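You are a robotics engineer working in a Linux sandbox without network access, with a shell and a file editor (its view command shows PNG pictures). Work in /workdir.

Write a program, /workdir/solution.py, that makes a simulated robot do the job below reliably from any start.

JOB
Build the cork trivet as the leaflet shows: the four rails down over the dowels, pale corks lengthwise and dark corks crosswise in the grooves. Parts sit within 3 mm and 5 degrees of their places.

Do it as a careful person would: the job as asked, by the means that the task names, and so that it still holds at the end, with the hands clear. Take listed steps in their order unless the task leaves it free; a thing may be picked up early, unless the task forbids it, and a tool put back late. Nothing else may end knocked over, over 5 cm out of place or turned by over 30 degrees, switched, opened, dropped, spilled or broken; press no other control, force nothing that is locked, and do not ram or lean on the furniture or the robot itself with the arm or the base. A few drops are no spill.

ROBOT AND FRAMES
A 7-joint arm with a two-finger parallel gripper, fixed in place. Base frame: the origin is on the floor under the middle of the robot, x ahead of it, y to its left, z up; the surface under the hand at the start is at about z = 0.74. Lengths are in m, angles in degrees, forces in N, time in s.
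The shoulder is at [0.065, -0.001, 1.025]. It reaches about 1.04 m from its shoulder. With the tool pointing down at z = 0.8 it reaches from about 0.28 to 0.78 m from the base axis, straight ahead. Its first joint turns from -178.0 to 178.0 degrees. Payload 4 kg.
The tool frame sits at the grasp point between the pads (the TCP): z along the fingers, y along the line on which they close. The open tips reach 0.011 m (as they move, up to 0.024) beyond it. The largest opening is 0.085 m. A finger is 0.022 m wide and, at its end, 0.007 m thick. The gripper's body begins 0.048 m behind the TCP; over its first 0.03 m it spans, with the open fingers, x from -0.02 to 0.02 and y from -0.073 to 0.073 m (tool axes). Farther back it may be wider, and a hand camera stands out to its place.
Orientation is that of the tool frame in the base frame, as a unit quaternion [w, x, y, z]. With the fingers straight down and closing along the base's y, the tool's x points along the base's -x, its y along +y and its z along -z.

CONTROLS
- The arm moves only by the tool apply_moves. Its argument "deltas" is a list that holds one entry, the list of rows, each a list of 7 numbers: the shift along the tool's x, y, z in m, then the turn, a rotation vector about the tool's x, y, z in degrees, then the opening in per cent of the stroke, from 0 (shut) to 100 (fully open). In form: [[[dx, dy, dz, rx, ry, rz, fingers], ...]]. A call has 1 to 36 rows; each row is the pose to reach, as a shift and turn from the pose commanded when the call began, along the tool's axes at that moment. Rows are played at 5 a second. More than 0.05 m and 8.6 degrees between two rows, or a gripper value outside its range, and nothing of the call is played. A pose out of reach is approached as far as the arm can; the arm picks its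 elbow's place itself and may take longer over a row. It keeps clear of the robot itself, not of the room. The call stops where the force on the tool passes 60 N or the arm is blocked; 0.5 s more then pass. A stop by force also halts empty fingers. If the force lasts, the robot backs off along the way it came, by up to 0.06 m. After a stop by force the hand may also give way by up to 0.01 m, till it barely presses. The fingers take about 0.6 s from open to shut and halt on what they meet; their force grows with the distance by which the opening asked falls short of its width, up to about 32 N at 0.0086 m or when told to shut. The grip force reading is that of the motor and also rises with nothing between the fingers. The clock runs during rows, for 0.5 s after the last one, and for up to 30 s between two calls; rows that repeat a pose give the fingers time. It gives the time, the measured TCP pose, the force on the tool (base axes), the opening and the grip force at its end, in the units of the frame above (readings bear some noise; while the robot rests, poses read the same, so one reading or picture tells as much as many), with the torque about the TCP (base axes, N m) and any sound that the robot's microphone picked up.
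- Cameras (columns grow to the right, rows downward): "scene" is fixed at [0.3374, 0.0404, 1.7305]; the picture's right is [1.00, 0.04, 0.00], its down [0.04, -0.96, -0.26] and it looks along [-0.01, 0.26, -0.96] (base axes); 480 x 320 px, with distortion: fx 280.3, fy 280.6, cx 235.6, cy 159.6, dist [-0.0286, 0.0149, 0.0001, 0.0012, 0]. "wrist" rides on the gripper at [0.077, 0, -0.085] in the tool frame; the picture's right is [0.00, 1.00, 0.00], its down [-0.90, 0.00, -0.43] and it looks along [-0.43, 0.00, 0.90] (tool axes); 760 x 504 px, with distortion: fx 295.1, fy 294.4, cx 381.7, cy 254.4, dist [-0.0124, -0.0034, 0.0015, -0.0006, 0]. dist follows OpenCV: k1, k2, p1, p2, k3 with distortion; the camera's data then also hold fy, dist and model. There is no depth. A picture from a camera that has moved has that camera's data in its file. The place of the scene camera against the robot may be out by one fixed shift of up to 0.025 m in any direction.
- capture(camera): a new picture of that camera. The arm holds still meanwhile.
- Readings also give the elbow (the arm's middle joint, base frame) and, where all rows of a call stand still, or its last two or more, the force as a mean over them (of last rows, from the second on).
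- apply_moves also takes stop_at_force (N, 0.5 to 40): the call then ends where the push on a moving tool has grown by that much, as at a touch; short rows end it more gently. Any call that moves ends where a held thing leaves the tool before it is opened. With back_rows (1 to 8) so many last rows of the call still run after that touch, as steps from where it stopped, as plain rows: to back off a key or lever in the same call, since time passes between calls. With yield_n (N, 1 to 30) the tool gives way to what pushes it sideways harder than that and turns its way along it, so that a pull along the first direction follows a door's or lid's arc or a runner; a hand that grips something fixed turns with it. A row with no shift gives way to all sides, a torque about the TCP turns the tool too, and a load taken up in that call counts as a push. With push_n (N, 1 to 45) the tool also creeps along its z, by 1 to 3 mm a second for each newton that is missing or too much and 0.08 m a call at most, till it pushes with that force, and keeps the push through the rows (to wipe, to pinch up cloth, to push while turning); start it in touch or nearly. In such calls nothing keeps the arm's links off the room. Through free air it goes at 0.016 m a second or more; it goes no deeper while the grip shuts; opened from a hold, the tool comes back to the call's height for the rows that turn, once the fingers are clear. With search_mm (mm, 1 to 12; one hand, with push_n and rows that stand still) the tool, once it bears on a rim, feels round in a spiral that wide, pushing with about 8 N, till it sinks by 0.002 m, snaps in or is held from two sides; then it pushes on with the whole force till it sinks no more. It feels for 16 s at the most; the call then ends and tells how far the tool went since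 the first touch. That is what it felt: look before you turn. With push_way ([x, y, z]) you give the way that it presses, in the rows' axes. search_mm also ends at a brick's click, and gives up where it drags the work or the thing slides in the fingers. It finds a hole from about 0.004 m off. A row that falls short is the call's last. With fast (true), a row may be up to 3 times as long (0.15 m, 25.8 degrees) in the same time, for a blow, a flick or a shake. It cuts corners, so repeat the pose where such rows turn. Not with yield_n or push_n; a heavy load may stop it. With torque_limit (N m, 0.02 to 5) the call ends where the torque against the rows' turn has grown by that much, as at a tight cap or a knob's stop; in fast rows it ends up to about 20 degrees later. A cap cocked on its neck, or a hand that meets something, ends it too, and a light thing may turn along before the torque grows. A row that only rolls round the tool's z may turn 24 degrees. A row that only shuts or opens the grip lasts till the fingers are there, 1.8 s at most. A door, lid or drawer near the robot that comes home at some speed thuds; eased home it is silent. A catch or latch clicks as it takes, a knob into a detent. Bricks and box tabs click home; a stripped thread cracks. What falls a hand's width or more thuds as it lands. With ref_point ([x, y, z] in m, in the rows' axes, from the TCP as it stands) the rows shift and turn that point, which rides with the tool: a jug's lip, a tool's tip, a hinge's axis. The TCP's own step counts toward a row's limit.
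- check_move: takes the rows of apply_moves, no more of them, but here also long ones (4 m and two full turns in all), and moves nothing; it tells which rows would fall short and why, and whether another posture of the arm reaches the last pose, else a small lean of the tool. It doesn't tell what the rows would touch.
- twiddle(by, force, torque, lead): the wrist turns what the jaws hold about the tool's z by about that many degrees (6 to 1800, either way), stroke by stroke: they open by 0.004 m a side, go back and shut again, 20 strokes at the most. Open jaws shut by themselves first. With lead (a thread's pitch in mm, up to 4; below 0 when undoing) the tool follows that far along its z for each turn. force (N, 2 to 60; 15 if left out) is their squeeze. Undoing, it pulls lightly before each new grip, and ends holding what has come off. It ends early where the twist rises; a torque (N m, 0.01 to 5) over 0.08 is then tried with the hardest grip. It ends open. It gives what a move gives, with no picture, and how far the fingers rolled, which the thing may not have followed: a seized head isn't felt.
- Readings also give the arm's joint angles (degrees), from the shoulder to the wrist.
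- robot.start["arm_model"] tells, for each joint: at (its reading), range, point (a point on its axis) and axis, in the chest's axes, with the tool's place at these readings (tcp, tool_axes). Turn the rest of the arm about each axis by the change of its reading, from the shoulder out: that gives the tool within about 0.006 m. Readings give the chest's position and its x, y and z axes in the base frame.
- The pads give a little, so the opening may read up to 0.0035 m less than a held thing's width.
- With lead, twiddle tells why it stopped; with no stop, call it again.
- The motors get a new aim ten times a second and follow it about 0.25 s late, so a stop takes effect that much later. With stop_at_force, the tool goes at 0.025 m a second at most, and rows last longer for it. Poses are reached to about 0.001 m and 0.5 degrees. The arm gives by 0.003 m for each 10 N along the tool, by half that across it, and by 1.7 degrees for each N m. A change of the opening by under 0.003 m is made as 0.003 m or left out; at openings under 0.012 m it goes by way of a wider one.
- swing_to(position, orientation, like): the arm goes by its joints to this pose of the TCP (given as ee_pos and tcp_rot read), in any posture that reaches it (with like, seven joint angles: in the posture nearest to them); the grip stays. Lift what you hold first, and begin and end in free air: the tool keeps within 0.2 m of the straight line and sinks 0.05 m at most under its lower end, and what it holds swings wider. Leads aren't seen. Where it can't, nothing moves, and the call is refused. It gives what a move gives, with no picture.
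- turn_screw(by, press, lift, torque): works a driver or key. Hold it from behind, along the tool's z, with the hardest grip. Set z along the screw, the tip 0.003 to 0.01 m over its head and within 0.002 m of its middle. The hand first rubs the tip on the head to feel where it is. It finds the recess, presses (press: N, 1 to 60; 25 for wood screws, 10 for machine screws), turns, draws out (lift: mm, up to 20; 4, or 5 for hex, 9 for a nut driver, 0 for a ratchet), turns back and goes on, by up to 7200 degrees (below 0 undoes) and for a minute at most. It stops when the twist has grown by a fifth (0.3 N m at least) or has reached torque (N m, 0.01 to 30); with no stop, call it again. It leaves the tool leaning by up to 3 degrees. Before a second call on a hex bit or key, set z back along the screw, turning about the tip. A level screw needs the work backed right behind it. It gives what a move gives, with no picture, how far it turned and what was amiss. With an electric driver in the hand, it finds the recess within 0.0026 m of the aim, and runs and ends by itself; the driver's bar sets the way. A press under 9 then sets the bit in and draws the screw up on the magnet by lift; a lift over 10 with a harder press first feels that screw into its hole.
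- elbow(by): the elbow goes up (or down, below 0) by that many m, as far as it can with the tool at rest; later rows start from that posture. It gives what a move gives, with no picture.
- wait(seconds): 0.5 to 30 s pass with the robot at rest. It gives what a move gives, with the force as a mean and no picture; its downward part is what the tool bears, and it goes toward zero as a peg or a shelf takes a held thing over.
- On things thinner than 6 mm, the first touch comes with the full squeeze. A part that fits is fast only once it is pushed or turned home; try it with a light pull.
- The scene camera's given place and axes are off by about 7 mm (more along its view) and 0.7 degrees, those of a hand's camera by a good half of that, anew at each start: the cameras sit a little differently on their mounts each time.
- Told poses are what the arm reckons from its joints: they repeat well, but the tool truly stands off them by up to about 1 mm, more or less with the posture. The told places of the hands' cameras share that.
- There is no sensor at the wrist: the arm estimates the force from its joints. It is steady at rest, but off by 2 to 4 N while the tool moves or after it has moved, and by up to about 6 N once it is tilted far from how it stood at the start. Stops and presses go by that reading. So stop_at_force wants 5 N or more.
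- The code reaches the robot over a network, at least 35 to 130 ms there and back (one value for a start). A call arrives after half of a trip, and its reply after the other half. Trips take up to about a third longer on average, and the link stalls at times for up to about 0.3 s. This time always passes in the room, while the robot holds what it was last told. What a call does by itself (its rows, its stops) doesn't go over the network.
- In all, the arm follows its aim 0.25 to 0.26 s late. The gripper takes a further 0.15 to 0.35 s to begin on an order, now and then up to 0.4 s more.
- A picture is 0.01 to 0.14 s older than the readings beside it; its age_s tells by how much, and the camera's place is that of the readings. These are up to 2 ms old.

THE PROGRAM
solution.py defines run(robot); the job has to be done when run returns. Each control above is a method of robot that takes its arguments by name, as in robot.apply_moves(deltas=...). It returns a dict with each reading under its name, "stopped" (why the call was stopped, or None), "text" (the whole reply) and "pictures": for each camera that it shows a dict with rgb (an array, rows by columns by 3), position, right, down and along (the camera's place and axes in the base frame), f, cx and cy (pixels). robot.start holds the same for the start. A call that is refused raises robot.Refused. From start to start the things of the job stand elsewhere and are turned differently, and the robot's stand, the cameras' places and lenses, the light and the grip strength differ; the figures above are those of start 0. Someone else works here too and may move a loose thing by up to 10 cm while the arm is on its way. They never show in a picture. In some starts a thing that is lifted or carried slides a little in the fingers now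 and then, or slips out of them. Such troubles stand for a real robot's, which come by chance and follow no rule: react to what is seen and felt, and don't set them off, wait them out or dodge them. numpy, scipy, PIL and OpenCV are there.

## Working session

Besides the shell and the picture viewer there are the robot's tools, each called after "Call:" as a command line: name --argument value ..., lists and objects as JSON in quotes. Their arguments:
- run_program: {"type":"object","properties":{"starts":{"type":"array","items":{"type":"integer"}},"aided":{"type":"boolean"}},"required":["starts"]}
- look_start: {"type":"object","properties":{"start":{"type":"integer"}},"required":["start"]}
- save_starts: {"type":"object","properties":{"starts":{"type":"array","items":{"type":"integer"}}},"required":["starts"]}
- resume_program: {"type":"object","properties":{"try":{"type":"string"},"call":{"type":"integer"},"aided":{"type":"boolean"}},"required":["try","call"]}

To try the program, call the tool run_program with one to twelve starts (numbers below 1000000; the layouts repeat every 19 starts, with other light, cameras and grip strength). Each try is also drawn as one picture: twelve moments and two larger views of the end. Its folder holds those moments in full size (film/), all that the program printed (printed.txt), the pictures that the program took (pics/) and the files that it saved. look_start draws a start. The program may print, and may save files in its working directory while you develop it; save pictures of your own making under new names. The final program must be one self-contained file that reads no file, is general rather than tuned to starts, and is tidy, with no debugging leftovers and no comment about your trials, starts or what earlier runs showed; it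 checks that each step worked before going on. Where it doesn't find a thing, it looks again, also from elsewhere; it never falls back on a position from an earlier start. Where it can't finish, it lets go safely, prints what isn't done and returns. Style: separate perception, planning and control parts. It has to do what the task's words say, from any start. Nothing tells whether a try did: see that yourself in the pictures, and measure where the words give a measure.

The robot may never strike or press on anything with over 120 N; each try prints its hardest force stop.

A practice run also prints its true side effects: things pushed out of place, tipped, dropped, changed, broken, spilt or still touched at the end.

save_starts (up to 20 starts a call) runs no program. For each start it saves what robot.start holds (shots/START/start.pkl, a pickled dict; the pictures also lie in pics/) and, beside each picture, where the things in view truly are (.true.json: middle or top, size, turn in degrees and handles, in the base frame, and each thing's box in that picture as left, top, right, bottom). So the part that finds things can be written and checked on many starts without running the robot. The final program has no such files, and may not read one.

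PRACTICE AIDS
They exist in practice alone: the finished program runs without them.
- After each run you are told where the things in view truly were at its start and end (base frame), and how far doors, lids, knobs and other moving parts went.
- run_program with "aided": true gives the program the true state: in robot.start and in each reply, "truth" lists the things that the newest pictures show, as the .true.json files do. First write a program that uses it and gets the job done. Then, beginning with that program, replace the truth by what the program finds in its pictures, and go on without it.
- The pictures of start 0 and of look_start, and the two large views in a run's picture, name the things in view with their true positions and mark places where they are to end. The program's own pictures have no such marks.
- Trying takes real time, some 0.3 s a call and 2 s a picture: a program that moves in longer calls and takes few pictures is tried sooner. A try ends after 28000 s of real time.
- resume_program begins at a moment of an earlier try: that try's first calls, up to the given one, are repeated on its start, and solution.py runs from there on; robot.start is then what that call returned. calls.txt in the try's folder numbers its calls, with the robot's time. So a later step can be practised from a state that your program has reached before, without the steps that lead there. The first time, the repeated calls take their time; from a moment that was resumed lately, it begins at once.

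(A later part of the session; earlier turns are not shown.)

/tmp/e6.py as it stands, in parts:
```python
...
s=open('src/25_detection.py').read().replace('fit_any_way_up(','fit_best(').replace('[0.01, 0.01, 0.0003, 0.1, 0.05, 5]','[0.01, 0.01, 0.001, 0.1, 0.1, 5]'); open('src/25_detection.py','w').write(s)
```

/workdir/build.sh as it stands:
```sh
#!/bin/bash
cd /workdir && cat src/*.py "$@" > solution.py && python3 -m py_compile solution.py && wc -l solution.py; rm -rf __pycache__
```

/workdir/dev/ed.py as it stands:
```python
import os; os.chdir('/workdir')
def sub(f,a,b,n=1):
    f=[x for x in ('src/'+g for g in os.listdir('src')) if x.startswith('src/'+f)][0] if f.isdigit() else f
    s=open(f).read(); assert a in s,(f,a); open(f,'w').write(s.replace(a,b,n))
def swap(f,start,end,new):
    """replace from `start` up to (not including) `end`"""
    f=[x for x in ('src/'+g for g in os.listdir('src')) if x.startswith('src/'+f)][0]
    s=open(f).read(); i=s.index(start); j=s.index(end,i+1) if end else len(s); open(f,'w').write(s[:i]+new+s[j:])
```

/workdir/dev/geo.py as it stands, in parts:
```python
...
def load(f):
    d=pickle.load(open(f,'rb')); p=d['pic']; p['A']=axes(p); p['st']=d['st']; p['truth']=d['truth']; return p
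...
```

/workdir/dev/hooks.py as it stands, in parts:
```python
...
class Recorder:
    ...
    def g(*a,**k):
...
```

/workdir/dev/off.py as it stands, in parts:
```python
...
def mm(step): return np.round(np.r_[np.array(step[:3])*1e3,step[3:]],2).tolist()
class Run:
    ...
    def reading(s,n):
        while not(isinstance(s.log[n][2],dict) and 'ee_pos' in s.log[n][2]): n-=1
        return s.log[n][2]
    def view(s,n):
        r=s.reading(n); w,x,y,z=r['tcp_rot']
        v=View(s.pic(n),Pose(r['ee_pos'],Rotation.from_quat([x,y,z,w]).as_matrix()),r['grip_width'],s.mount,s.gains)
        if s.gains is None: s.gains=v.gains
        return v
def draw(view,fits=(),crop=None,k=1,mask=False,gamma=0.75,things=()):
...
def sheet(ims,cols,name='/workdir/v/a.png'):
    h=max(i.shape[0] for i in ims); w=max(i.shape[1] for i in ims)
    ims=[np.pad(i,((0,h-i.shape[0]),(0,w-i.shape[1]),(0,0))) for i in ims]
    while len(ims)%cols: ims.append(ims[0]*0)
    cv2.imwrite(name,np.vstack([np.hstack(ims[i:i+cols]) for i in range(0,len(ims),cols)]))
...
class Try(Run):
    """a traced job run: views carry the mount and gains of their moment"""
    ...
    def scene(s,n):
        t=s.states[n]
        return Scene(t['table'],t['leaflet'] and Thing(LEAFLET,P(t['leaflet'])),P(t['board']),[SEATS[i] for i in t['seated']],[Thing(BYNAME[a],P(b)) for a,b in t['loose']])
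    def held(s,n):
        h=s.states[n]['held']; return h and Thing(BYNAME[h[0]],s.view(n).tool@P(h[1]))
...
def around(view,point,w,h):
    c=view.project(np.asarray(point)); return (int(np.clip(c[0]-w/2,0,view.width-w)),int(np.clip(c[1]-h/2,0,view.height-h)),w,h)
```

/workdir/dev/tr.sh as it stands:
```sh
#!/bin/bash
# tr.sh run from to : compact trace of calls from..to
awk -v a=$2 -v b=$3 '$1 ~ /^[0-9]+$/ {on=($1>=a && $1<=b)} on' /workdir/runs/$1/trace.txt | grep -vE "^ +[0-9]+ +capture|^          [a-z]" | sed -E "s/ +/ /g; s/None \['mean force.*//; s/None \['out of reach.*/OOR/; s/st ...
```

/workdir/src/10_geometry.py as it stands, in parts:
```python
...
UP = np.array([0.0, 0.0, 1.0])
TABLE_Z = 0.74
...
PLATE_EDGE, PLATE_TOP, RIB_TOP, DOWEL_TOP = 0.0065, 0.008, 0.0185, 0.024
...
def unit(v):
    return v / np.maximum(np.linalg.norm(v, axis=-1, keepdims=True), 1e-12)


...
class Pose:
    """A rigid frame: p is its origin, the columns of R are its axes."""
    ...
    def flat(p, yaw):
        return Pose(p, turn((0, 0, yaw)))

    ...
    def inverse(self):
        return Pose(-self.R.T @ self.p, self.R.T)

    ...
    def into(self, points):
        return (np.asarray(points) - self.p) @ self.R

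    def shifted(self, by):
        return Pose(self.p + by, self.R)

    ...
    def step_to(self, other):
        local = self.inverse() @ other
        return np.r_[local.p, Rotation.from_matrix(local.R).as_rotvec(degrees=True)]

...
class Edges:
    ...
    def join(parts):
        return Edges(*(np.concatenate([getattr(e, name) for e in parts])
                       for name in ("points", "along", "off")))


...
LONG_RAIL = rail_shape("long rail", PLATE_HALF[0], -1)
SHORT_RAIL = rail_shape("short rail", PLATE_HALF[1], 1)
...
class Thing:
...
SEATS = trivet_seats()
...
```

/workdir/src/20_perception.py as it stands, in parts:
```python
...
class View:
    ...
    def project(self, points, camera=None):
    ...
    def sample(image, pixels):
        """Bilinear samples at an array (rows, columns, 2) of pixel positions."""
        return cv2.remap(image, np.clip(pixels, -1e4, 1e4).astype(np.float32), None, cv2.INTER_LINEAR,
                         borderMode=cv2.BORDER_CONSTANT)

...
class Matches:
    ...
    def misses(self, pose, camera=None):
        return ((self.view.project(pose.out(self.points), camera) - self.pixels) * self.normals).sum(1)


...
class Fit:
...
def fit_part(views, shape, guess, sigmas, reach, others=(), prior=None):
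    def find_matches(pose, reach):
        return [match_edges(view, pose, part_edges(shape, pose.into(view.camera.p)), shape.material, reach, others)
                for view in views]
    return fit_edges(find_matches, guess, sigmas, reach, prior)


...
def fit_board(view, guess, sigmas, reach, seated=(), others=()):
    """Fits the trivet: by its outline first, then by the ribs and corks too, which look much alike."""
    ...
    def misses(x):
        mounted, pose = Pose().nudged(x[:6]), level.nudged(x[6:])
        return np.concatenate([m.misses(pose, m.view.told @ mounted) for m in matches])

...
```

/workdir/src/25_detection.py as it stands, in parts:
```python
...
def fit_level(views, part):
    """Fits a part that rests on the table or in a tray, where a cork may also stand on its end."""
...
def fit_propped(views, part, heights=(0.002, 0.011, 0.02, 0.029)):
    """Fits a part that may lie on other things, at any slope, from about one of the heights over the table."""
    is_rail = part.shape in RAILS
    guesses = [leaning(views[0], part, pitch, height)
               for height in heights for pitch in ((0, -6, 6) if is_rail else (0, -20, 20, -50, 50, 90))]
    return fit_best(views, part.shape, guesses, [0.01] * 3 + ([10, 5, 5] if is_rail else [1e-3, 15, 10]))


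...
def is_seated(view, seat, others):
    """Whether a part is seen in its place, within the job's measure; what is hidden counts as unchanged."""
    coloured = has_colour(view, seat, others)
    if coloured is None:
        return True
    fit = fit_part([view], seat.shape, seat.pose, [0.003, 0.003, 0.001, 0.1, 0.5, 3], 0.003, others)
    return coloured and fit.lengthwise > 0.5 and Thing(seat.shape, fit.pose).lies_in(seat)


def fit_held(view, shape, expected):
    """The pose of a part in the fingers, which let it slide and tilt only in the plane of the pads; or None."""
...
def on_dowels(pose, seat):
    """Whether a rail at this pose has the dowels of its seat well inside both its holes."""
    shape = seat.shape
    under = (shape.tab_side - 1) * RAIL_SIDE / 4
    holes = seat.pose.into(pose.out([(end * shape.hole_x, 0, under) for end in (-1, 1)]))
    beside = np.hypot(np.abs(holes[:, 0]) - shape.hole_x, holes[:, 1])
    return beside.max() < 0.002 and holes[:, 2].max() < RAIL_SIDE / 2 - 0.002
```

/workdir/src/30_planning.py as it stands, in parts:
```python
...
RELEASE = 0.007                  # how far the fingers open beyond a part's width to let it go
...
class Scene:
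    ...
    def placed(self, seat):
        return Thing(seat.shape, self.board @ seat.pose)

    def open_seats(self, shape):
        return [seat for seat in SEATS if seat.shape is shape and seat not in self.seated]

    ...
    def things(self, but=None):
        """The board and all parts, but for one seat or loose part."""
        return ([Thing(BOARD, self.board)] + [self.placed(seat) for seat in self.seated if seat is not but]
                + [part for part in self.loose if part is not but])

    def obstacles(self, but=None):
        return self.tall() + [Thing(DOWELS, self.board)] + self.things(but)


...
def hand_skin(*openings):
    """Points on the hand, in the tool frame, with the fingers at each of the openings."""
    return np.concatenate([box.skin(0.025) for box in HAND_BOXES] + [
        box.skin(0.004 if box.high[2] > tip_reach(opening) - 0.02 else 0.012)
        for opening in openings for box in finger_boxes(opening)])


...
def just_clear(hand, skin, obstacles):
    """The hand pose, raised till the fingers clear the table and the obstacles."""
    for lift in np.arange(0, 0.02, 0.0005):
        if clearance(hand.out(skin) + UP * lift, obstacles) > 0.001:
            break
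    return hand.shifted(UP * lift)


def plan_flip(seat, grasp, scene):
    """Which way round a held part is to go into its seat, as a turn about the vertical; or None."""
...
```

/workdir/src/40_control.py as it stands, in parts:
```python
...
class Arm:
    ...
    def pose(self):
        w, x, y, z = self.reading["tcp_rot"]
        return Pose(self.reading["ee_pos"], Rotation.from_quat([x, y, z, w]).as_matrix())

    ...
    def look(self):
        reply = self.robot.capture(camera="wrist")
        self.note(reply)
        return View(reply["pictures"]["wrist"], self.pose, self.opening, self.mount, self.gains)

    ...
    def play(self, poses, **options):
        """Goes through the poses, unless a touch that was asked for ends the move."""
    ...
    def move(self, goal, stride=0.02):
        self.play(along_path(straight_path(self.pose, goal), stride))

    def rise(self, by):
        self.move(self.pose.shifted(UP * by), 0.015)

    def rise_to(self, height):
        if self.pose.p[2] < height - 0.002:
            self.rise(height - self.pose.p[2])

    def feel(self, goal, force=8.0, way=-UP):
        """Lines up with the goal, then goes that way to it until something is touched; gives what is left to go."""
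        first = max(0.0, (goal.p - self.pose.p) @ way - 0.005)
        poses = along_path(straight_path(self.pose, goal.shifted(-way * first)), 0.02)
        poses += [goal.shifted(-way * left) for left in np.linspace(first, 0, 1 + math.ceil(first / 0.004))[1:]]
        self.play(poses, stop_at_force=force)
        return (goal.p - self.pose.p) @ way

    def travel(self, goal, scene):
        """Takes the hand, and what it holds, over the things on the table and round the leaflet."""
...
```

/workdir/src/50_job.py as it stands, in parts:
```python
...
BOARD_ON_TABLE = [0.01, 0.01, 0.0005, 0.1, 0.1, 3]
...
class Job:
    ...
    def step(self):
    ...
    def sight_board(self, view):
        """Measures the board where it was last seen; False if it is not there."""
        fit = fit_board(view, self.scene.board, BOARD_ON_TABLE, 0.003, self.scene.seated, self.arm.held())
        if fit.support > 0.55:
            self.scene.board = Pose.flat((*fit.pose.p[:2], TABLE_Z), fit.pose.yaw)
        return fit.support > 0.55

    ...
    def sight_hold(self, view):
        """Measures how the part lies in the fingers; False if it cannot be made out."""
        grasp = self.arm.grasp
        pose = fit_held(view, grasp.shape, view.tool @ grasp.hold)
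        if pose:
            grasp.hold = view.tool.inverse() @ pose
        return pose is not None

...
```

View /workdir/v/a.png

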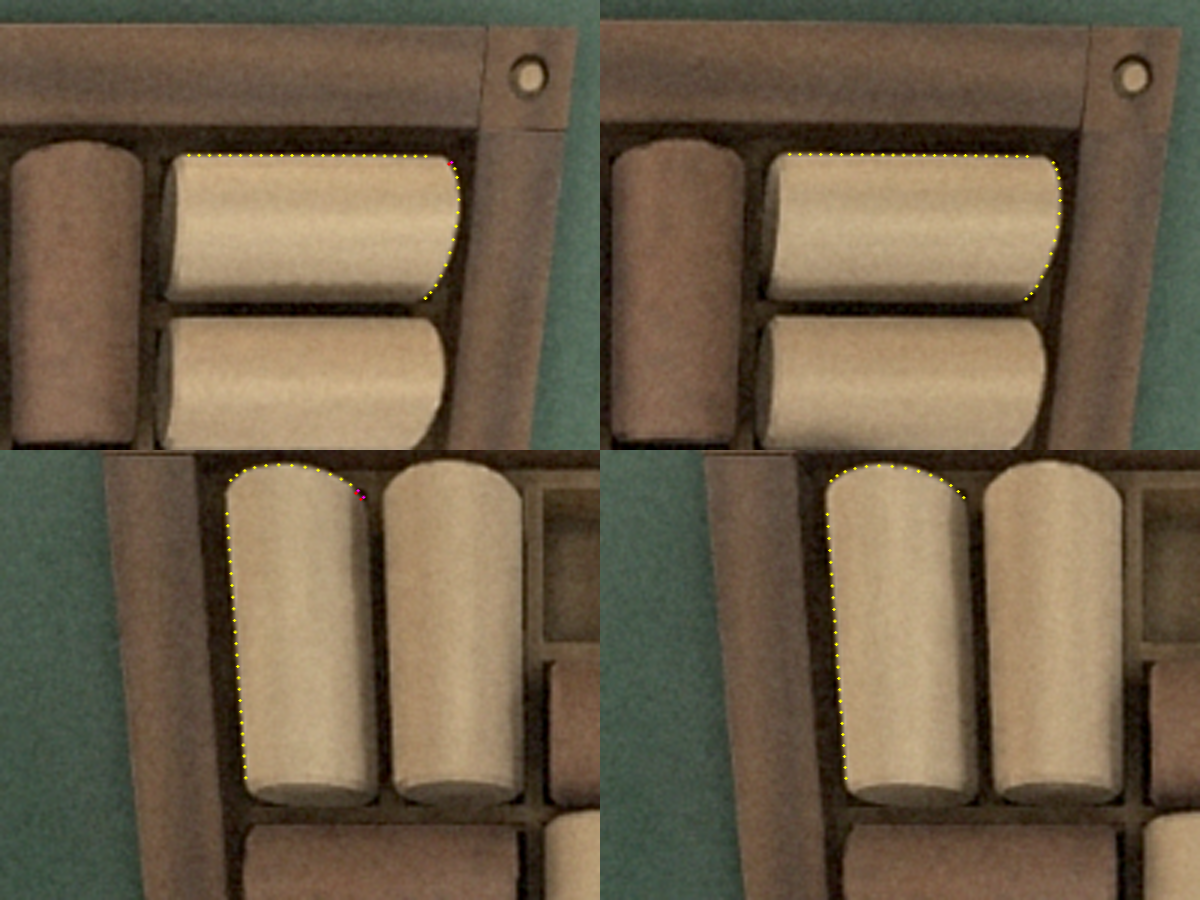

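```bash
cd /workdir && cat > dev/t18.py <<'EOF'
exec(open('/workdir/dev/off.py').read())
R=Try(sys.argv[1]); ims=[]
for n in map(int,sys.argv[2:]):
    v=R.view(n); sc=R.scene(n); h=R.held(n)
    hp=fit_held(v,h.shape,h.pose); h=Thing(h.shape,hp); hf=fit_part([v],h.shape,hp,[0.01, 0.0007, 0.0007, 0.3, 3, 0.4],0.001)
    f=fit_board(v,sc.board,BOARD_ON_TABLE,0.003,sc.seated,[h])
    print(n,[(len(m.found),int(m.found.sum()),round(float(np.median(m.misses(f.pose))),2)) for m in f.matches],mm(sc.board.step_to(f.pose)))
    im=draw(v,[f,hf],(80,0,600,400),2)
    for x in(-1,1):
        for y in(-1,1):
            a=np.linspace(0,2*np.pi,16); ring=np.c_[x*LONG_RAIL.hole_x+.0025*np.cos(a),y*SHORT_RAIL.hole_x+.0025*np.sin(a),0*a+DOWEL_TOP]
            for q in v.project(f.pose.out(ring)): cv2.circle(im,(int(((q[0]-80+.5)*2-.5)*16),int(((q[1]+.5)*2-.5)*16)),10,(255,255,0),-1,cv2.LINE_AA,4)
    ims.append(im)
sheet(ims,1)
EOF
python3 dev/t18.py 021_start9 104 107
for r in runs/0{10,12,20,21}*; do python3 - $r <<'EOF'
import sys,re
out=[];cur=None
for l in open(sys.argv[1]+'/trace.txt'):
    if '> assemble' in l: cur=[]; out.append(cur)
    if cur is not None and 'fit_held' in l and not cur: cur.append('R' if 'rail' in l else 'c')
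    if cur is not None and '> insert' in l and cur: cur.append('+')
    if '> press_home' in l or '> fetch' in l: cur=None
print(sys.argv[1],' '.join(''.join(c) for c in out))
EOF
done
```

```text
104 [(25, 22, 0.82), (135, 125, 0.16)] [-0.63, -0.2, -1.25, 0.02, -0.15, -0.07]
107 [(45, 33, 0.87), (169, 162, 0.14)] [0.23, -0.09, -1.19, -0.01, -0.13, -0.04]
runs/010_start0                
runs/012_start1 R R R+ R c c c c c c c c c c c c
runs/020_start11 R R R+ R+++ c c c c c c c c c c c c
runs/020_start18 R R R+++ R c c c c c c c c c c c c
runs/020_start7 R R R R+ c c c c c c c c c c c c
runs/020_start9 
runs/021_start27 R+ R+ R R c c c c c c c c c c c c
runs/021_start29 R R R R+ c c c c c c c c c c c c
runs/021_start31 R R R+ R c c c c c c c c c c c c
runs/021_start33 R R R R c c c c c c c c c c c c
runs/021_start34 R R R R++ c c c c c c c c c c c c
runs/021_start9 R R R+++ R R c c c c c c c c c c c c
```

View /workdir/v/a.png

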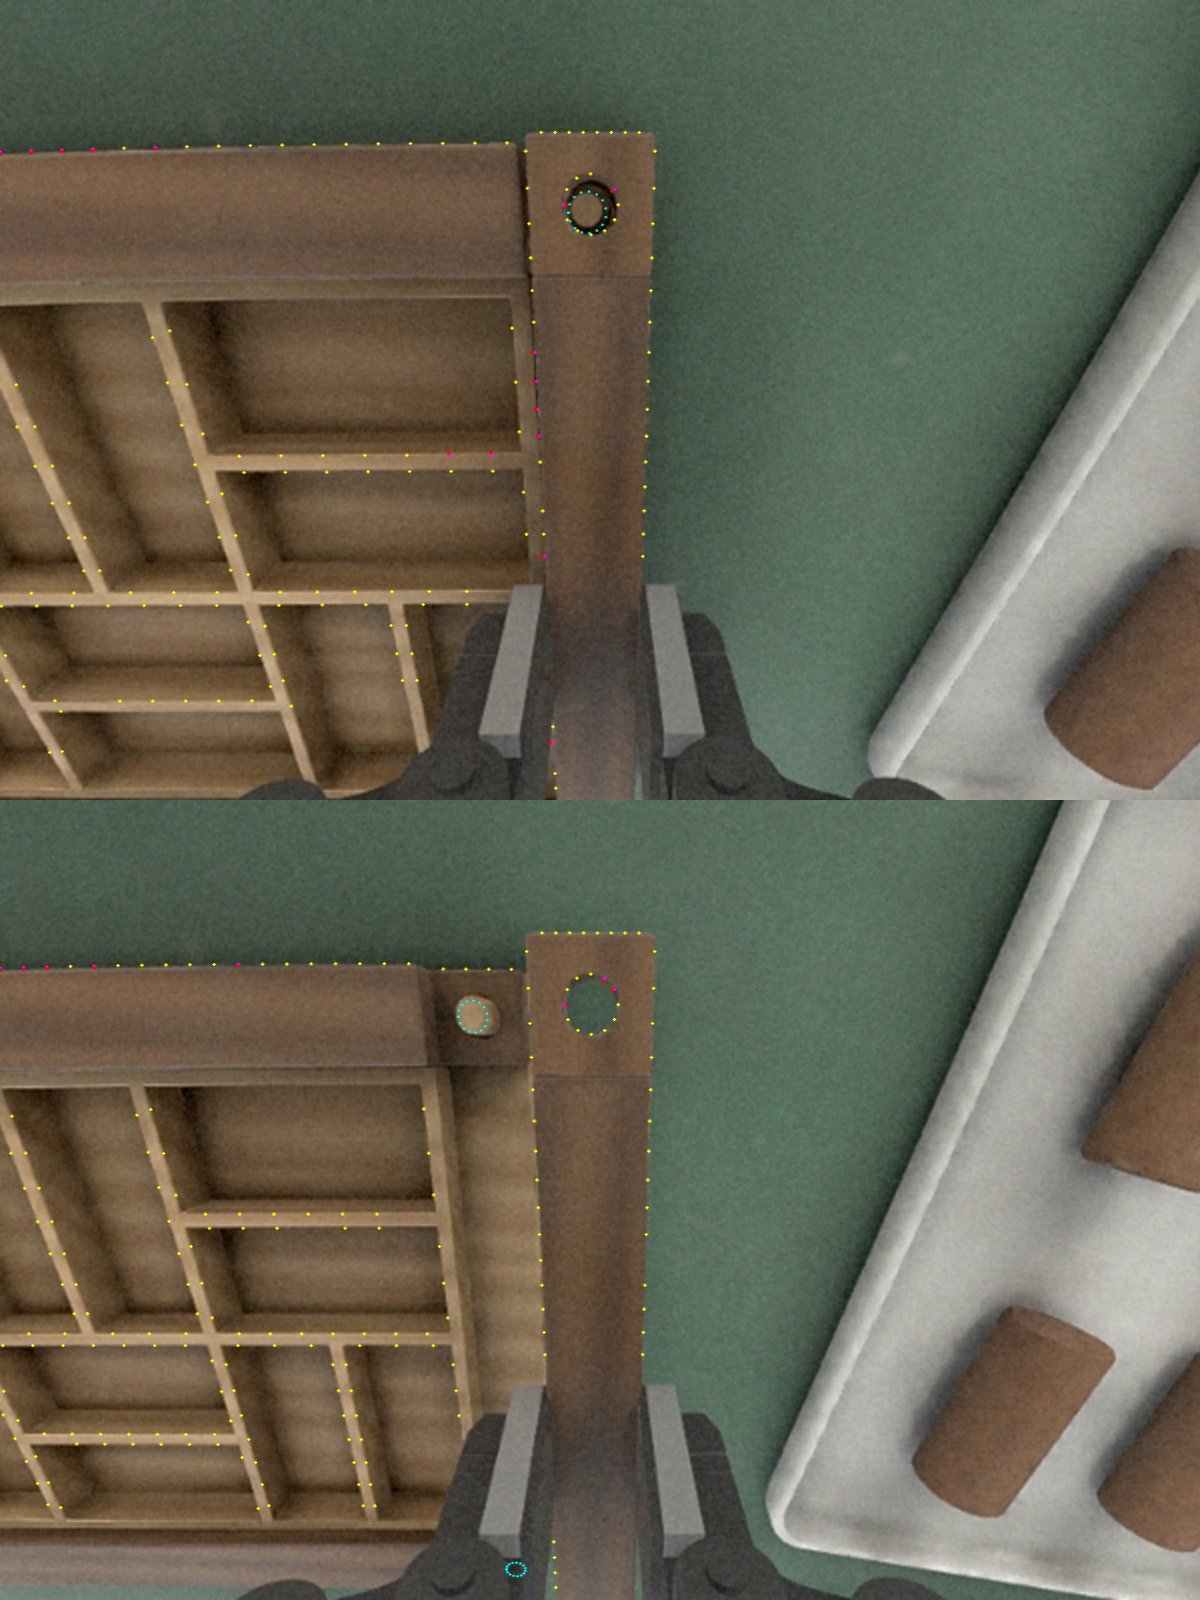

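```bash
cd /workdir && cat > dev/t19.py <<'EOF'
exec(open('/workdir/dev/off.py').read())
ims=[]
for d,ns in(('018_start2',(76,102,140,179,205,231)),('016_start1',(52,78,91)),('019_start3',(211,248))):
    R=Try(d)
    for n in ns:
        v=R.view(n); sc=R.scene(n); part=min(sc.loose,key=lambda p:np.linalg.norm((p.pose.p-v.tool.p)[:2]))
        f=fit_level([v],part); sh=part.shape; eye=f.pose.into(v.camera.p); out=[]
        y=np.sign(eye[1])*0.008
        for end in(-1,1):
            res=[]
            for x,z in((sh.length/2,sh.tab_side*0.004),(sh.length/2-0.016,-sh.tab_side*0.004)):
                xs=np.arange(-0.003,0.0031,0.0001)
                pts=np.array([[ (end*(x+dx),y,z+dz) for dx in xs] for dz in(-.002,-.001,0,.001,.002)])
                rgb=v.sample(v.rgb,v.project(f.pose.out(pts))).mean(0); g=np.log((rgb[:,0]+4)/(rgb[:,1]+4)); g=rgb[:,0]-rgb[:,1]
                a,b=g[:8].mean(),g[-8:].mean(); res.append((xs[0]+(((g-b)/(a-b)).sum())*0.0001)*1e3)
            out.append('end%+d (eye %+.0f) tip %.2f shoulder %.2f'%(end,eye[0]*end*1e3,*res))
        print(d,n,sh.name,' | '.join(out))
        if n in(179,76):
            for end in(-1,1): ims.append(draw(v,[f],around(v,f.pose.out((end*sh.hole_x,0,0)),100,80),6))
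sheet(ims,2)
EOF
python3 dev/t19.py
```

```text
018_start2 76 long rail end-1 (eye +88) tip 0.05 shoulder -0.11 | end+1 (eye -88) tip -0.06 shoulder -0.40
018_start2 102 long rail end-1 (eye +88) tip 0.08 shoulder -0.16 | end+1 (eye -88) tip 0.00 shoulder -0.29
018_start2 140 long rail end-1 (eye +87) tip 0.22 shoulder -0.22 | end+1 (eye -87) tip -0.08 shoulder -0.37
018_start2 179 short rail end-1 (eye -74) tip 0.03 shoulder -0.15 | end+1 (eye +74) tip -0.00 shoulder -0.08
018_start2 205 short rail end-1 (eye -72) tip 0.10 shoulder -0.29 | end+1 (eye +72) tip 0.04 shoulder 0.05
018_start2 231 short rail end-1 (eye -74) tip 0.03 shoulder -0.18 | end+1 (eye +74) tip -0.08 shoulder 0.01
016_start1 52 long rail end-1 (eye -81) tip 0.00 shoulder -0.34 | end+1 (eye +81) tip 0.21 shoulder -0.31
016_start1 78 long rail end-1 (eye -81) tip 0.02 shoulder -0.25 | end+1 (eye +81) tip 0.09 shoulder -0.27
016_start1 91 long rail end-1 (eye -81) tip 0.00 shoulder -0.15 | end+1 (eye +81) tip 0.02 shoulder -0.33
019_start3 211 short rail end-1 (eye -64) tip -0.02 shoulder -0.44 | end+1 (eye +64) tip 0.09 shoulder -0.03
019_start3 248 short rail end-1 (eye -64) tip -0.07 shoulder -0.27 | end+1 (eye +64) tip 0.05 shoulder -0.30
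```

View /workdir/v/a.png

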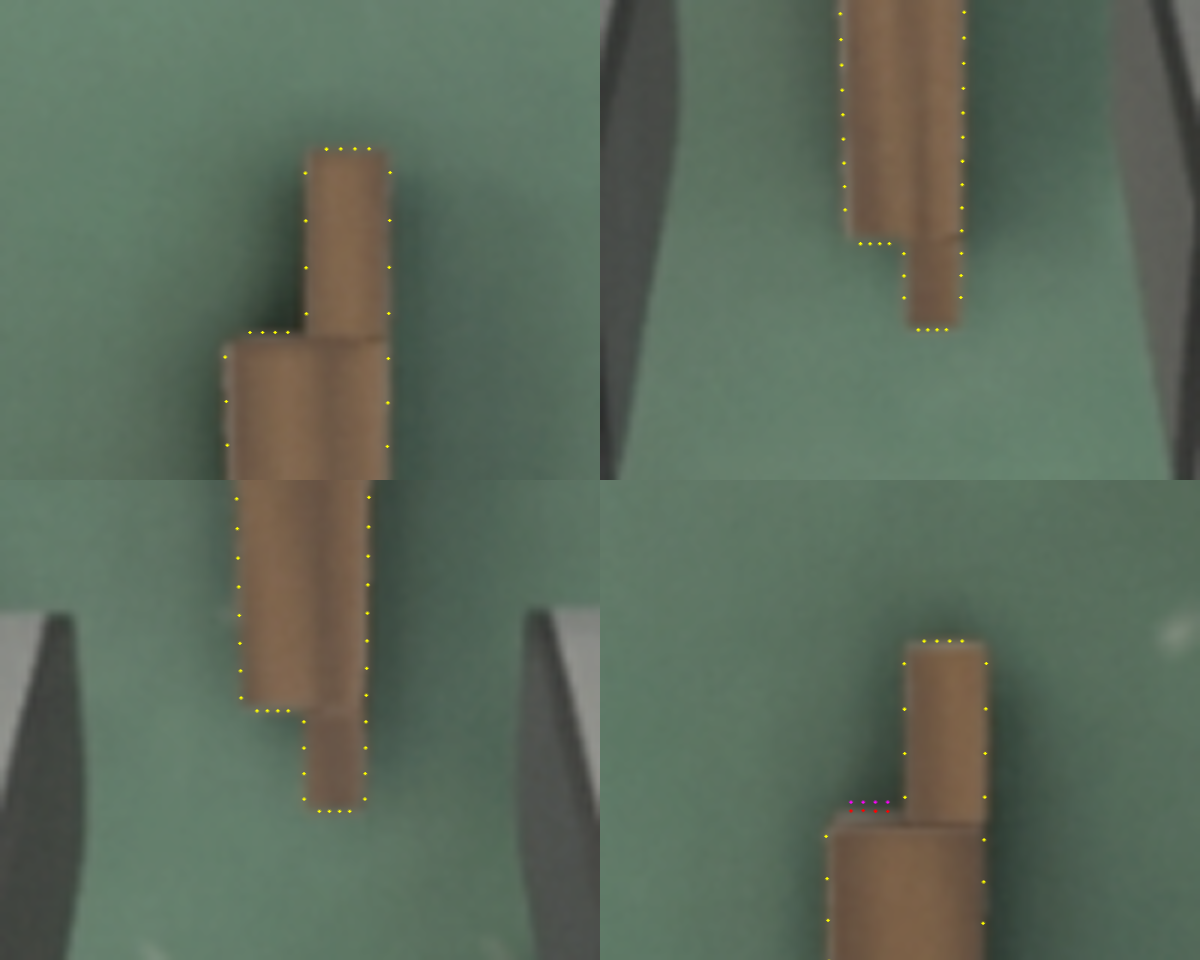

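```bash
cd /workdir && python3 - <<'EOF'
exec(open('dev/ed.py').read())
sub('25','coloured and fit.lengthwise > 0.5 and','coloured and fit.lengthwise > 0.35 and')
EOF
cat > dev/exp_win.py <<'EOF'


def exp(job):
    arm,scene=job.arm,job.scene
    orig=Job.insert
    def insert(self,seat):
        ok=orig(self,seat)
        if ok and seat.shape is LONG_RAIL:
            arm.move(arm.pose.shifted(NUDGE*unit(scene.board.R@(seat.pose.p*(1,1,0)))))
        return ok
    Job.insert=insert
    while not (arm.grasp and arm.grasp.shape is SHORT_RAIL and arm.grasp.final and not job.stale):
        try: job.step()
        except Trouble as t: print(t); job.stale=True; arm.rise_to(TABLE_Z+.08)
    grasp=arm.grasp; seat=scene.open_seats(SHORT_RAIL)[0]; flip=plan_flip(seat,grasp,scene)
    def attempt(dx,dy,wiggle):
        def hand_at(height, outward=0.0, along=0.0):
            shift = UP * height + outward * unit(scene.board.R @ (seat.pose.p * (1, 1, 0))) + along*scene.board.R[:,1]
            return (scene.placed(seat).pose @ Pose.flat((0, 0, 0), flip) @ grasp.hold.inverse()).shifted(shift)
        arm.travel(hand_at(0.028,0.022),scene); v=arm.look(); job.sight_hold(v); job.sight_board(v); b0=scene.board
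        arm.move(hand_at(0.026,dx,dy))
        goal=just_clear(hand_at(0.0,dx,dy), hand_skin(grasp.width, grasp.width + RELEASE), scene.obstacles())
        left=arm.feel(goal); s='%+.1f %+.1f left %.1f'%(dx*1e3,dy*1e3,left*1e3)
        def state():
            v=arm.look(); job.sight_hold(v); job.sight_board(v); p=v.tool@grasp.hold
            st=(scene.placed(seat).pose@Pose.flat((0,0,0),flip)).step_to(p)
            return on_dowels(p,scene.placed(seat)),' z%.1f pitch%+.1f'%(st[2]*1e3,st[4])
        ok,t=state(); s+=t+(' IN' if ok else ' --')
        if not ok and wiggle:
            ax=scene.board.R[:,1]; out=unit(scene.board.R @ (seat.pose.p * (1, 1, 0))); z0=left
            poses=[goal.shifted(UP*z0*(1-(k+1)/24)+ax*0.002*math.sin(k*math.pi/4)+out*0.0008*math.sin(k*math.pi/12)) for k in range(24)]+[goal]
            arm.play(poses); ok,t=state(); s+=' | wiggle'+t+(' IN' if ok else ' --')+' F%s board %s'%(arm.reading['ft_force'],mm(b0.step_to(scene.board))[:2])
        print(s); arm.rise(0.025)
    for dx,dy,w in PLAN: attempt(dx*1e-3,dy*1e-3,w)
NUDGE=-0.0015
PLAN=[(0,0,0),(.5,0,0),(.5,.5,0),(.5,-.5,0),(1,0,0),(-.5,0,0),(0,0,1),(.5,1,1),(.5,-1,1),(-.5,0,1),(1.5,0,1),(0,1.5,1),(0,-1.5,1),(-1,.5,1),(0,0,0),(.5,0,0),(.5,.5,0),(.5,-.5,0),(1,0,0),(-.5,0,0)]
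EOF
./build.sh dev/hooks.py dev/exp_win.py
```

```text
1815 solution.py
```

Call:
run_program --starts '[9,18]' --aided true

```text
start 9: the program ran to its end; ended at 378 s after 245 calls; force stops 0; side effects: trivet short0 is still touched; picture: runs/022_start9/film.png
truly, at the start (base frame, m): trivet board middle [0.423, 0.019, 0.752], turned 95.0 degrees; pale trivet cork middle [0.406, 0.372, 0.756], turned 7.0 degrees; pale trivet cork middle [0.462, 0.382, 0.756], turned 10.0 degrees; pale trivet cork middle [0.518, 0.392, 0.756], turned 13.0 degrees; pale trivet cork middle [0.421, 0.288, 0.756], turned 7.0 degrees; pale trivet cork middle [0.477, 0.299, 0.756], turned 10.0 degrees; pale trivet cork middle [0.533, 0.309, 0.756], turned 13.0 degrees; dark trivet cork middle [0.419, -0.198, 0.756], turned 79.0 degrees; dark trivet cork middle [0.411, -0.255, 0.756], turned 82.0 degrees; dark trivet cork middle [0.403, -0.311, 0.756], turned 85.0 degrees; dark trivet cork middle [0.503, -0.21, 0.756], turned 79.0 degrees; dark trivet cork middle [0.495, -0.267, 0.756], turned 82.0 degrees; dark trivet cork middle [0.487, -0.323, 0.756], turned 85.0 degrees; long frame rail middle [0.285, 0.029, 0.748], turned -105.0 degrees; long frame rail middle [0.315, 0.294, 0.748], turned -97.0 degrees; short frame rail middle [0.589, 0.132, 0.748], turned -65.0 degrees
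truly, at the end (base frame, m): trivet board middle [0.424, 0.017, 0.752], turned 95.0 degrees; pale trivet cork middle [0.406, 0.372, 0.756], turned 7.0 degrees; pale trivet cork middle [0.462, 0.382, 0.756], turned 10.0 degrees; pale trivet cork middle [0.518, 0.392, 0.756], turned 13.0 degrees; pale trivet cork middle [0.421, 0.288, 0.756], turned 7.0 degrees; pale trivet cork middle [0.477, 0.299, 0.756], turned 10.0 degrees; pale trivet cork middle [0.533, 0.309, 0.756], turned 13.0 degrees; dark trivet cork middle [0.419, -0.198, 0.756], turned 79.0 degrees; dark trivet cork middle [0.411, -0.255, 0.756], turned 82.0 degrees; dark trivet cork middle [0.403, -0.311, 0.756], turned 85.0 degrees; dark trivet cork middle [0.503, -0.21, 0.756], turned 79.0 degrees; dark trivet cork middle [0.495, -0.267, 0.756], turned 82.0 degrees; dark trivet cork middle [0.487, -0.323, 0.756], turned 85.0 degrees; long frame rail middle [0.358, 0.011, 0.756], turned 95.0 degrees; long frame rail middle [0.489, 0.022, 0.756], turned 95.0 degrees; short frame rail middle [0.431, -0.076, 0.783], turned 5.0 degrees
the fingers did not close on the long rail as planned
+0.0 +0.0 left 6.1 z7.5 pitch+1.5 --
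+0.5 +0.0 left -0.3 z-0.6 pitch-0.2 IN
+0.5 +0.5 left 5.5 z6.3 pitch-2.6 --
+0.5 -0.5 left -0.4 z0.6 pitch+0.2 IN
+1.0 +0.0 left 0.5 z1.2 pitch-0.3 IN
-0.5 +0.0 left 0.0 z0.8 pitch-0.0 IN
+0.0 +0.0 left -0.7 z0.2 pitch-0.3 IN
+0.5 +1.0 left 4.7 z6.1 pitch-2.1 -- | wiggle z2.1 pitch-2.1 IN F[1.6, 0.8, -1.2] board [-0.22, 0.51]
+0.5 -1.0 left -0.1 z-0.1 pitch-0.6 IN
-0.5 +0.0 left -0.7 z-0.3 pitch-0.0 IN
+1.5 +0.0 left -0.5 z-0.4 pitch+0.0 IN
+0.0 +1.5 left -0.3 z0.1 pitch-1.3 IN
+0.0 -1.5 left 5.7 z6.8 pitch-0.1 -- | wiggle z1.7 pitch+1.1 IN F[0.6, -0.1, 0.2] board [0.6, -1.47]
-1.0 +0.5 left 0.5 z1.5 pitch-0.1 IN
+0.0 +0.0 left -0.0 z1.0 pitch+0.1 IN
+0.5 +0.0 left -0.4 z0.4 pitch+0.0 IN
+0.5 +0.5 left -0.1 z1.3 pitch+0.2 IN
+0.5 -0.5 left 0.2 z1.4 pitch+0.1 IN
+1.0 +0.0 left -0.5 z0.4 pitch+0.4 IN
-0.5 +0.0 left -0.1 z0.7 pitch-0.1 IN

start 18: the program ran to its end; ended at 366 s after 247 calls; force stops 0; side effects: trivet short0 is still touched; picture: runs/022_start18/film.png
truly, at the start (base frame, m): trivet board middle [0.445, 0.441, 0.752], turned -45.0 degrees; pale trivet cork middle [0.091, 0.578, 0.756], turned 54.0 degrees; pale trivet cork middle [0.122, 0.626, 0.756], turned 57.0 degrees; pale trivet cork middle [0.153, 0.674, 0.756], turned 60.0 degrees; pale trivet cork middle [0.162, 0.532, 0.756], turned 54.0 degrees; pale trivet cork middle [0.193, 0.579, 0.756], turned 57.0 degrees; pale trivet cork middle [0.224, 0.627, 0.756], turned 60.0 degrees; dark trivet cork middle [0.677, 0.269, 0.756], turned 135.0 degrees; dark trivet cork middle [0.719, 0.231, 0.756], turned 138.0 degrees; dark trivet cork middle [0.762, 0.193, 0.756], turned 141.0 degrees; dark trivet cork middle [0.734, 0.333, 0.756], turned 135.0 degrees;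 dark trivet cork middle [0.776, 0.294, 0.756], turned 138.0 degrees; dark trivet cork middle [0.819, 0.256, 0.756], turned 141.0 degrees; long frame rail middle [0.328, 0.366, 0.748], turned 148.0 degrees; long frame rail middle [0.578, 0.147, 0.748], turned 164.0 degrees; short frame rail middle [0.377, 0.56, 0.748], turned 48.0 degrees
truly, at the end (base frame, m): trivet board middle [0.441, 0.444, 0.752], turned -44.0 degrees; pale trivet cork middle [0.091, 0.578, 0.756], turned 54.0 degrees; pale trivet cork middle [0.122, 0.626, 0.756], turned 57.0 degrees; pale trivet cork middle [0.153, 0.674, 0.756], turned 60.0 degrees; pale trivet cork middle [0.162, 0.532, 0.756], turned 54.0 degrees; pale trivet cork middle [0.193, 0.579, 0.756], turned 57.0 degrees; pale trivet cork middle [0.224, 0.627, 0.756], turned 60.0 degrees; dark trivet cork middle [0.677, 0.269, 0.756], turned 135.0 degrees; dark trivet cork middle [0.719, 0.231, 0.756], turned 138.0 degrees; dark trivet cork middle [0.762, 0.193, 0.756], turned 141.0 degrees; dark trivet cork middle [0.734, 0.333, 0.756], turned 135.0 degrees; dark trivet cork middle [0.776, 0.294, 0.756], turned 138.0 degrees; dark trivet cork middle [0.819, 0.256, 0.756], turned 141.0 degrees; long frame rail middle [0.487, 0.492, 0.756], turned -44.0 degrees; long frame rail middle [0.396, 0.397, 0.756], turned -44.0 degrees; short frame rail middle [0.374, 0.51, 0.786], turned 46.0 degrees
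the fingers did not close on the long rail as planned
+0.0 +0.0 left 4.2 z7.1 pitch-0.7 --
+0.5 +0.0 left 0.7 z3.5 pitch-0.2 IN
+0.5 +0.5 left 0.5 z3.5 pitch-0.2 IN
+0.5 -0.5 left 0.8 z3.6 pitch-0.0 IN
+1.0 +0.0 left 3.1 z6.4 pitch-0.2 --
-0.5 +0.0 left 0.4 z3.9 pitch+0.3 IN
+0.0 +0.0 left 0.6 z3.6 pitch+0.3 IN
+0.5 +1.0 left 4.5 z7.8 pitch-0.4 -- | wiggle z3.8 pitch-0.4 IN F[-0.7, -4.5, 4.1] board [-0.34, -0.8]
+0.5 -1.0 left 2.7 z6.2 pitch-0.1 -- | wiggle z4.1 pitch-0.2 IN F[-0.6, -2.4, -0.1] board [-1.31, -0.87]
-0.5 +0.0 left 3.9 z7.7 pitch-0.4 -- | wiggle z4.3 pitch-1.9 -- F[0.5, -2.1, 5.4] board [0.12, 0.48]
+1.5 +0.0 left 3.1 z7.6 pitch-0.7 -- | wiggle z4.8 pitch-0.4 IN F[-0.1, -1.0, 5.3] board [-1.95, 0.51]
+0.0 +1.5 left 3.5 z7.9 pitch-0.4 -- | wiggle z4.9 pitch-0.5 IN F[1.7, -3.4, 4.2] board [-0.02, 1.58]
+0.0 -1.5 left 2.6 z7.4 pitch+0.2 -- | wiggle z5.1 pitch+0.4 IN F[-0.1, -0.1, 6.9] board [-0.38, 0.99]
-1.0 +0.5 left 0.6 z4.8 pitch-0.5 IN
+0.0 +0.0 left 3.3 z7.7 pitch-0.4 --
+0.5 +0.0 left 2.9 z7.5 pitch-0.7 --
+0.5 +0.5 left 2.1 z7.0 pitch-0.2 --
+0.5 -0.5 left 2.8 z7.7 pitch-0.4 --
+1.0 +0.0 left 3.1 z7.9 pitch-0.6 --
-0.5 +0.0 left 0.3 z4.7 pitch-0.1 IN
```

```bash
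cd /workdir && for r in 022_start9 022_start18; do n=$(grep "!! pick" runs/$r/trace.txt | head -1 | awk '{print $1}'); dev/tr.sh $r $((n-7)) $n | grep -v fit_part; dev/tr.sh $r $n $((n+30)) | grep -E "choose_part"|head -1; done
```

```text
 37 mv 12 t=82 [0.302,0.0371,0.8691] j [-21,21,-40,128,20,48,44] g 0.0336 F [0.9,-0.6,-0.2]
 37 > sight_part
 38 fit_level 0.12/0.04 long rail [0.2901,0.0186,0.748] 80 up[0.0,-0.0,1.0] 
 38 > side_view
 39 mv 9 t=84 [0.2806,0.0219,0.8819] j [-14,14,-26,130,10,48,-1] g 0.0336 F [1.6,1.4,-1.4]
 40 fit_level 0.10/0.05 long rail [0.29,0.0182,0.748] 80 up[-0.0,0.0,1.0] 
 40 fit_propped 0.96/0.95 long rail [0.2863,0.0284,0.7465] 75 up[-0.0,0.02,1.0] 
 40 > pick
 40 plan_grasp ([0.3015,0.0847,0.7712],'lean',[0.0,1.0,-0.0],'tw 57',0.034,False,float64(0.0)) 
 41 mv 10 t=90 [0.3012,0.0847,0.8011] j [-4,27,-29,138,32,22,23] g 0.0336 F [1.3,0.3,-0.4]
 42 mv 8 t=92 [0.3025,0.0849,0.7719] j [5,31,-18,140,40,14,16] g 0.0336 F [1.1,-1.5,0.6]
 42 feel left 0.0007 
 43 mv 1 t=93 [0.3025,0.0849,0.7721] j [5,31,-18,140,40,14,16] g 0.0 F [1.1,-1.6,0.7] 
 44 mv 1 t=94 [0.3025,0.0849,0.7721] j [5,31,-18,140,40,14,16] g 0.034 F [1.1,-1.6,0.6] 
 44 !! pick the fingers did not close on the long rail as planned
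 44 !! fetch the fingers did not close on the long rail as planned
 62 choose_part long rail [0.2925,-0.0416,0.7477] 76 up[0.0,0.0,1.0] 
 60 mv 15 t=116 [0.4035,0.4001,0.8608] j [51,34,2,99,0,36,-5] g 0.0853 F [-0.5,-2.3,-0.9]
 61 fit_board 0.96/0.90 [0.25,-0.46,-0.1,-0.0,-0.01,-0.01] 
 61 > fetch
 61 choose_part long rail [0.5781,0.1477,0.7478] 164 up[0.0,-0.0,1.0] 
 61 plan_grasp ([0.586,0.1454,0.7727],'lean',[0.0,-0.0,0.0],'tw -31',0.034,True,float64(0.0)) 
 62 mv 11 t=120 [0.5861,0.1455,0.855] j [25,43,17,82,-14,58,-20] g 0.0344 F [-2.4,-2.2,1.1]
 62 > sight_part
 63 fit_level 0.99/1.00 long rail [0.5784,0.1479,0.7471] 164 up[-0.0,0.0,1.0] 
 63 > pick
 63 plan_grasp ([0.5863,0.1457,0.7721],'lean',[-0.0,-0.0,0.0],'tw -31',0.034,True,float64(0.0)) 
 64 mv 3 t=122 [0.5859,0.1463,0.8007] j [24,47,16,84,-15,51,-20] g 0.0344 F [-2.0,-1.6,1.0]
 65 mv 7 t=124 [0.5859,0.1456,0.7719] j [24,50,15,85,-16,48,-19] g 0.0344 F [-0.7,-2.3,2.2]
 65 feel left -0.0002 
 66 mv 1 t=126 [0.5859,0.1456,0.7728] j [24,50,15,85,-16,48,-19] g 0.0 F [-0.3,-2.0,1.4] 
 67 mv 1 t=127 [0.5859,0.1456,0.7728] j [24,50,15,85,-16,48,-19] g 0.034 F [-0.3,-2.0,1.4] 
 67 !! pick the fingers did not close on the long rail as planned
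 67 !! fetch the fingers did not close on the long rail as planned
 86 choose_part long rail [0.584,0.0653,0.7477] 163 up[-0.0,-0.0,1.0] 
```

```bash
cd /workdir && dev/tr.sh 021_start27 78 200 | grep -E "!! (sight|fetch|assem)|choose_part|fit_level|fit_propped|find_strays|left the|plan_grasp|plan_rest" ; python3 - <<'EOF'
import pickle
l=pickle.load(open('/workdir/runs/021_start27/log.pkl','rb')); last=None
for n in range(70,222):
    r=l[n][2]
    if isinstance(r,dict) and r.get('truth'):
        x=[(t['centre'],t['yaw'],t['tilt']) for t in r['truth'] if 'long' in t['name']]
        if x!=last and (n<90 or n>190): print(n,x)
        last=x
EOF
```

```text
 83 mv 6 t=150 [0.4784,0.3943,0.7879] j [48,50,8,78,-9,51,12] g 0.0 F [0.8,0.3,1.2] stopped in row 6: the held thing left the tool; the commande ['stopped in row 6: the h
 83 !! assemble the long rail slipped out of the fingers
 102 find_strays long rail 
 102 choose_part None 
 102 !! fetch no long rail is in sight
 120 find_strays long rail | long rail [0.4749,0.3893,0.7545] -132 up[-0.0,-0.02,1.0] 
 120 choose_part long rail [0.4749,0.3893,0.7545] -132 up[-0.0,-0.02,1.0] 
 120 plan_grasp ([0.4858,0.3906,0.7783],'lean',[11.0,13.0,-0.0],'tw 15',0.034,False,float64(0.0)) 
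 122 fit_level 0.55/0.52 long rail [0.4732,0.3906,0.7473] -131 up[0.0,0.0,-1.0] 
 124 fit_level 0.31/0.38 long rail [0.4718,0.3915,0.7474] -133 up[0.0,0.0,-1.0] 
 124 fit_propped 0.45/0.53 long rail [0.4739,0.3905,0.7548] -132 up[0.02,-0.12,0.99] 
 124 !! sight_part the long rail is not where it was seen
 124 !! fetch the long rail is not where it was seen
 146 find_strays long rail | long rail [0.4746,0.3894,0.7553] -132 up[-0.0,-0.02,1.0] 
 147 choose_part long rail [0.4746,0.3894,0.7553] -132 up[-0.0,-0.02,1.0] 
 147 plan_grasp ([0.4988,0.4056,0.7793],'lean',[11.0,13.0,-0.0],'tw 14',0.034,False,float64(0.0)) 
 149 fit_level 0.50/0.47 long rail [0.4721,0.3917,0.7473] -133 up[-0.0,0.0,-1.0] 
 151 fit_level 0.38/0.35 long rail [0.4718,0.392,0.7477] -133 up[-0.0,0.0,-1.0] 
 151 fit_propped 0.68/0.30 long rail [0.4725,0.3913,0.751] -132 up[-0.02,0.28,-0.96] 
 151 !! sight_part the long rail is not where it was seen
 151 !! fetch the long rail is not where it was seen
 171 find_strays long rail | long rail [0.4746,0.3891,0.7543] -132 up[-0.0,-0.01,1.0] 
 171 choose_part long rail [0.4746,0.3891,0.7543] -132 up[-0.0,-0.01,1.0] 
 171 plan_grasp ([0.5187,0.4278,0.7784],'lean',[11.0,13.0,-0.0],'tw 13',0.034,False,float64(0.0)) 
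 173 fit_level 0.43/0.47 long rail [0.4722,0.3894,0.7471] -132 up[-0.0,0.0,-1.0] 
 175 fit_level 0.35/0.29 long rail [0.4719,0.3914,0.7473] -133 up[0.0,0.0,-1.0] 
 175 fit_propped 0.57/0.31 long rail [0.4743,0.3902,0.7541] -131 up[0.01,-0.13,0.99] 
 175 !! sight_part the long rail is not where it was seen
 175 !! fetch the long rail is not where it was seen
 194 find_strays long rail | long rail [0.4748,0.3892,0.7548] -132 up[-0.0,-0.02,1.0] 
 195 choose_part long rail [0.4748,0.3892,0.7548] -132 up[-0.0,-0.02,1.0] 
 195 plan_grasp ([0.4691,0.3718,0.7787],'lean',[11.0,13.0,-0.0],'tw 15',0.034,False,float64(0.0)) 
 197 fit_level 0.50/0.57 long rail [0.4732,0.3901,0.7482] -132 up[-0.0,-0.0,-1.0] 
 199 fit_level 0.34/0.40 long rail [0.472,0.3913,0.7479] -133 up[0.0,0.0,-1.0] 
 199 fit_propped 0.58/0.64 long rail [0.4745,0.3902,0.7545] -131 up[0.02,-0.1,0.99] 
70 [([0.078, 0.518, 0.748], 118.0, 0), ([0.375, 0.477, 0.756], 48.0, 0)]
72 [([0.078, 0.518, 0.749], 118.0, 0), ([0.375, 0.477, 0.756], 48.0, 0)]
74 [([0.078, 0.518, 0.779], 118.0, 0), ([0.375, 0.477, 0.756], 48.0, 0)]
75 [([0.491, 0.374, 0.787], 48.0, 3), ([0.375, 0.477, 0.756], 48.0, 0)]
77 [([0.474, 0.389, 0.784], 48.0, 2), ([0.375, 0.477, 0.756], 48.0, 0)]
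78 [([0.475, 0.39, 0.771], 48.0, 2), ([0.375, 0.477, 0.756], 48.0, 0)]
79 [([0.475, 0.39, 0.796], 48.0, 2), ([0.375, 0.477, 0.756], 48.0, 0)]
80 [([0.491, 0.374, 0.786], 48.0, 2), ([0.375, 0.477, 0.756], 48.0, 0)]
82 [([0.474, 0.389, 0.784], 49.0, 1), ([0.375, 0.477, 0.756], 48.0, 0)]
83 [([0.474, 0.39, 0.756], 48.0, 0), ([0.375, 0.477, 0.756], 48.0, 0)]
```

```bash
cd /workdir && cat > dev/t20.py <<'EOF'
exec(open('/workdir/dev/off.py').read())
R=Try('021_start27'); ims=[]
sc=R.scene(122); part=[p for p in sc.loose if p.shape is LONG_RAIL][0]
vs=[R.view(122),R.view(124)]
f=fit_propped(vs,part); print(f.lengthwise,f.crosswise)
g=fit_part(vs,LONG_RAIL,part.pose,[.01]*3+[10,5,5],0.003); print(g.lengthwise,g.crosswise,g.pose.p,g.pose.R[2])
for v in vs: ims.append(draw(v,[g],around(v,part.pose.p,420,400),1.5))
for n in (101,102,119,120):
    if n in R.states:
        v=R.view(n); sc=R.scene(n); b=fit_board(v,sc.board,BOARD_ON_TABLE,0.003,sc.seated); sc.board=Pose.flat((*b.pose.p[:2],TABLE_Z),b.pose.yaw)
        print(n,R.states[n]['stack'],b.support,[(s.shape.name,is_seated(v,sc.placed(s),sc.things())) for s in SEATS if s not in sc.seated][:5])
sheet(ims,2)
EOF
python3 dev/t20.py; dev/tr.sh 021_start27 98 102 | grep -v mv;  dev/tr.sh 021_start27 199 204
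```

```text
0.45147679324894513 0.5294117647058824
0.5125628140703518 0.7017543859649122 [0.475 0.39  0.754] [ 0.011 -0.025  1.   ]
102 ['run', 'run', 'step', 'take_stock', 'inspect', 'side_view'] 0.8095518461231753 [('long rail', np.True_), ('short rail', False), ('short rail', False), ('pale cork', False), ('pale cork', False)]
120 ['run', 'run', 'step', 'take_stock', 'inspect', 'side_view'] 0.8009078224105577 [('long rail', np.True_), ('short rail', False), ('short rail', False), ('pale cork', False), ('pale cork', False)]
 98 > find_furniture
 98 > plan_of
 98 find_leaflet leaflet [0.54,0.608,0.74] -46 up[0.0,-0.34,0.94] 
 98 > plan_of
 98 > plan_of
 98 find_parts 
 98 > plan_of
 98 > inspect
 98 > view_board
 100 fit_board 0.73/0.87 [-1.24,0.37,0.14,0.04,-0.0,2.71] 
 100 > side_view
 102 find_strays long rail 
 102 > fetch
 102 choose_part None 
 102 !! fetch no long rail is in sight
 102 > take_stock
 102 > sweep
 199 fit_level 0.34/0.40 long rail [0.472,0.3913,0.7479] -133 up[0.0,0.0,-1.0] 
 199 fit_propped 0.58/0.64 long rail [0.4745,0.3902,0.7545] -131 up[0.02,-0.1,0.99] 
 199 > press_home
 200 mv 1 t=534 [0.4575,0.3929,0.8707] j [51,48,22,70,-24,73,-38] g 0.0 F [1.9,1.6,-0.8] 
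 201 mv 3 t=535 [0.4738,0.3894,0.8127] j [56,50,25,78,-23,58,-38] g 0.0 F [0.0,1.7,0.5]
 202 mv 8 t=538 [0.4748,0.3888,0.7876] j [56,52,24,79,-24,54,-37] g 0.0 F [-0.2,1.4,0.2] TOUCH8
 202 feel left 0.0069 
 203 mv 2 t=538 [0.4745,0.3886,0.7997] j [56,51,25,79,-23,55,-38] g 0.0 F [-0.4,1.2,-2.0]
 203 > inspect
 203 > view_board
 204 mv 24 t=544 [0.4683,0.3936,0.8613] j [28,48,-20,73,4,62,95] g 0.0853 F [0.5,0.2,-1.2]
```

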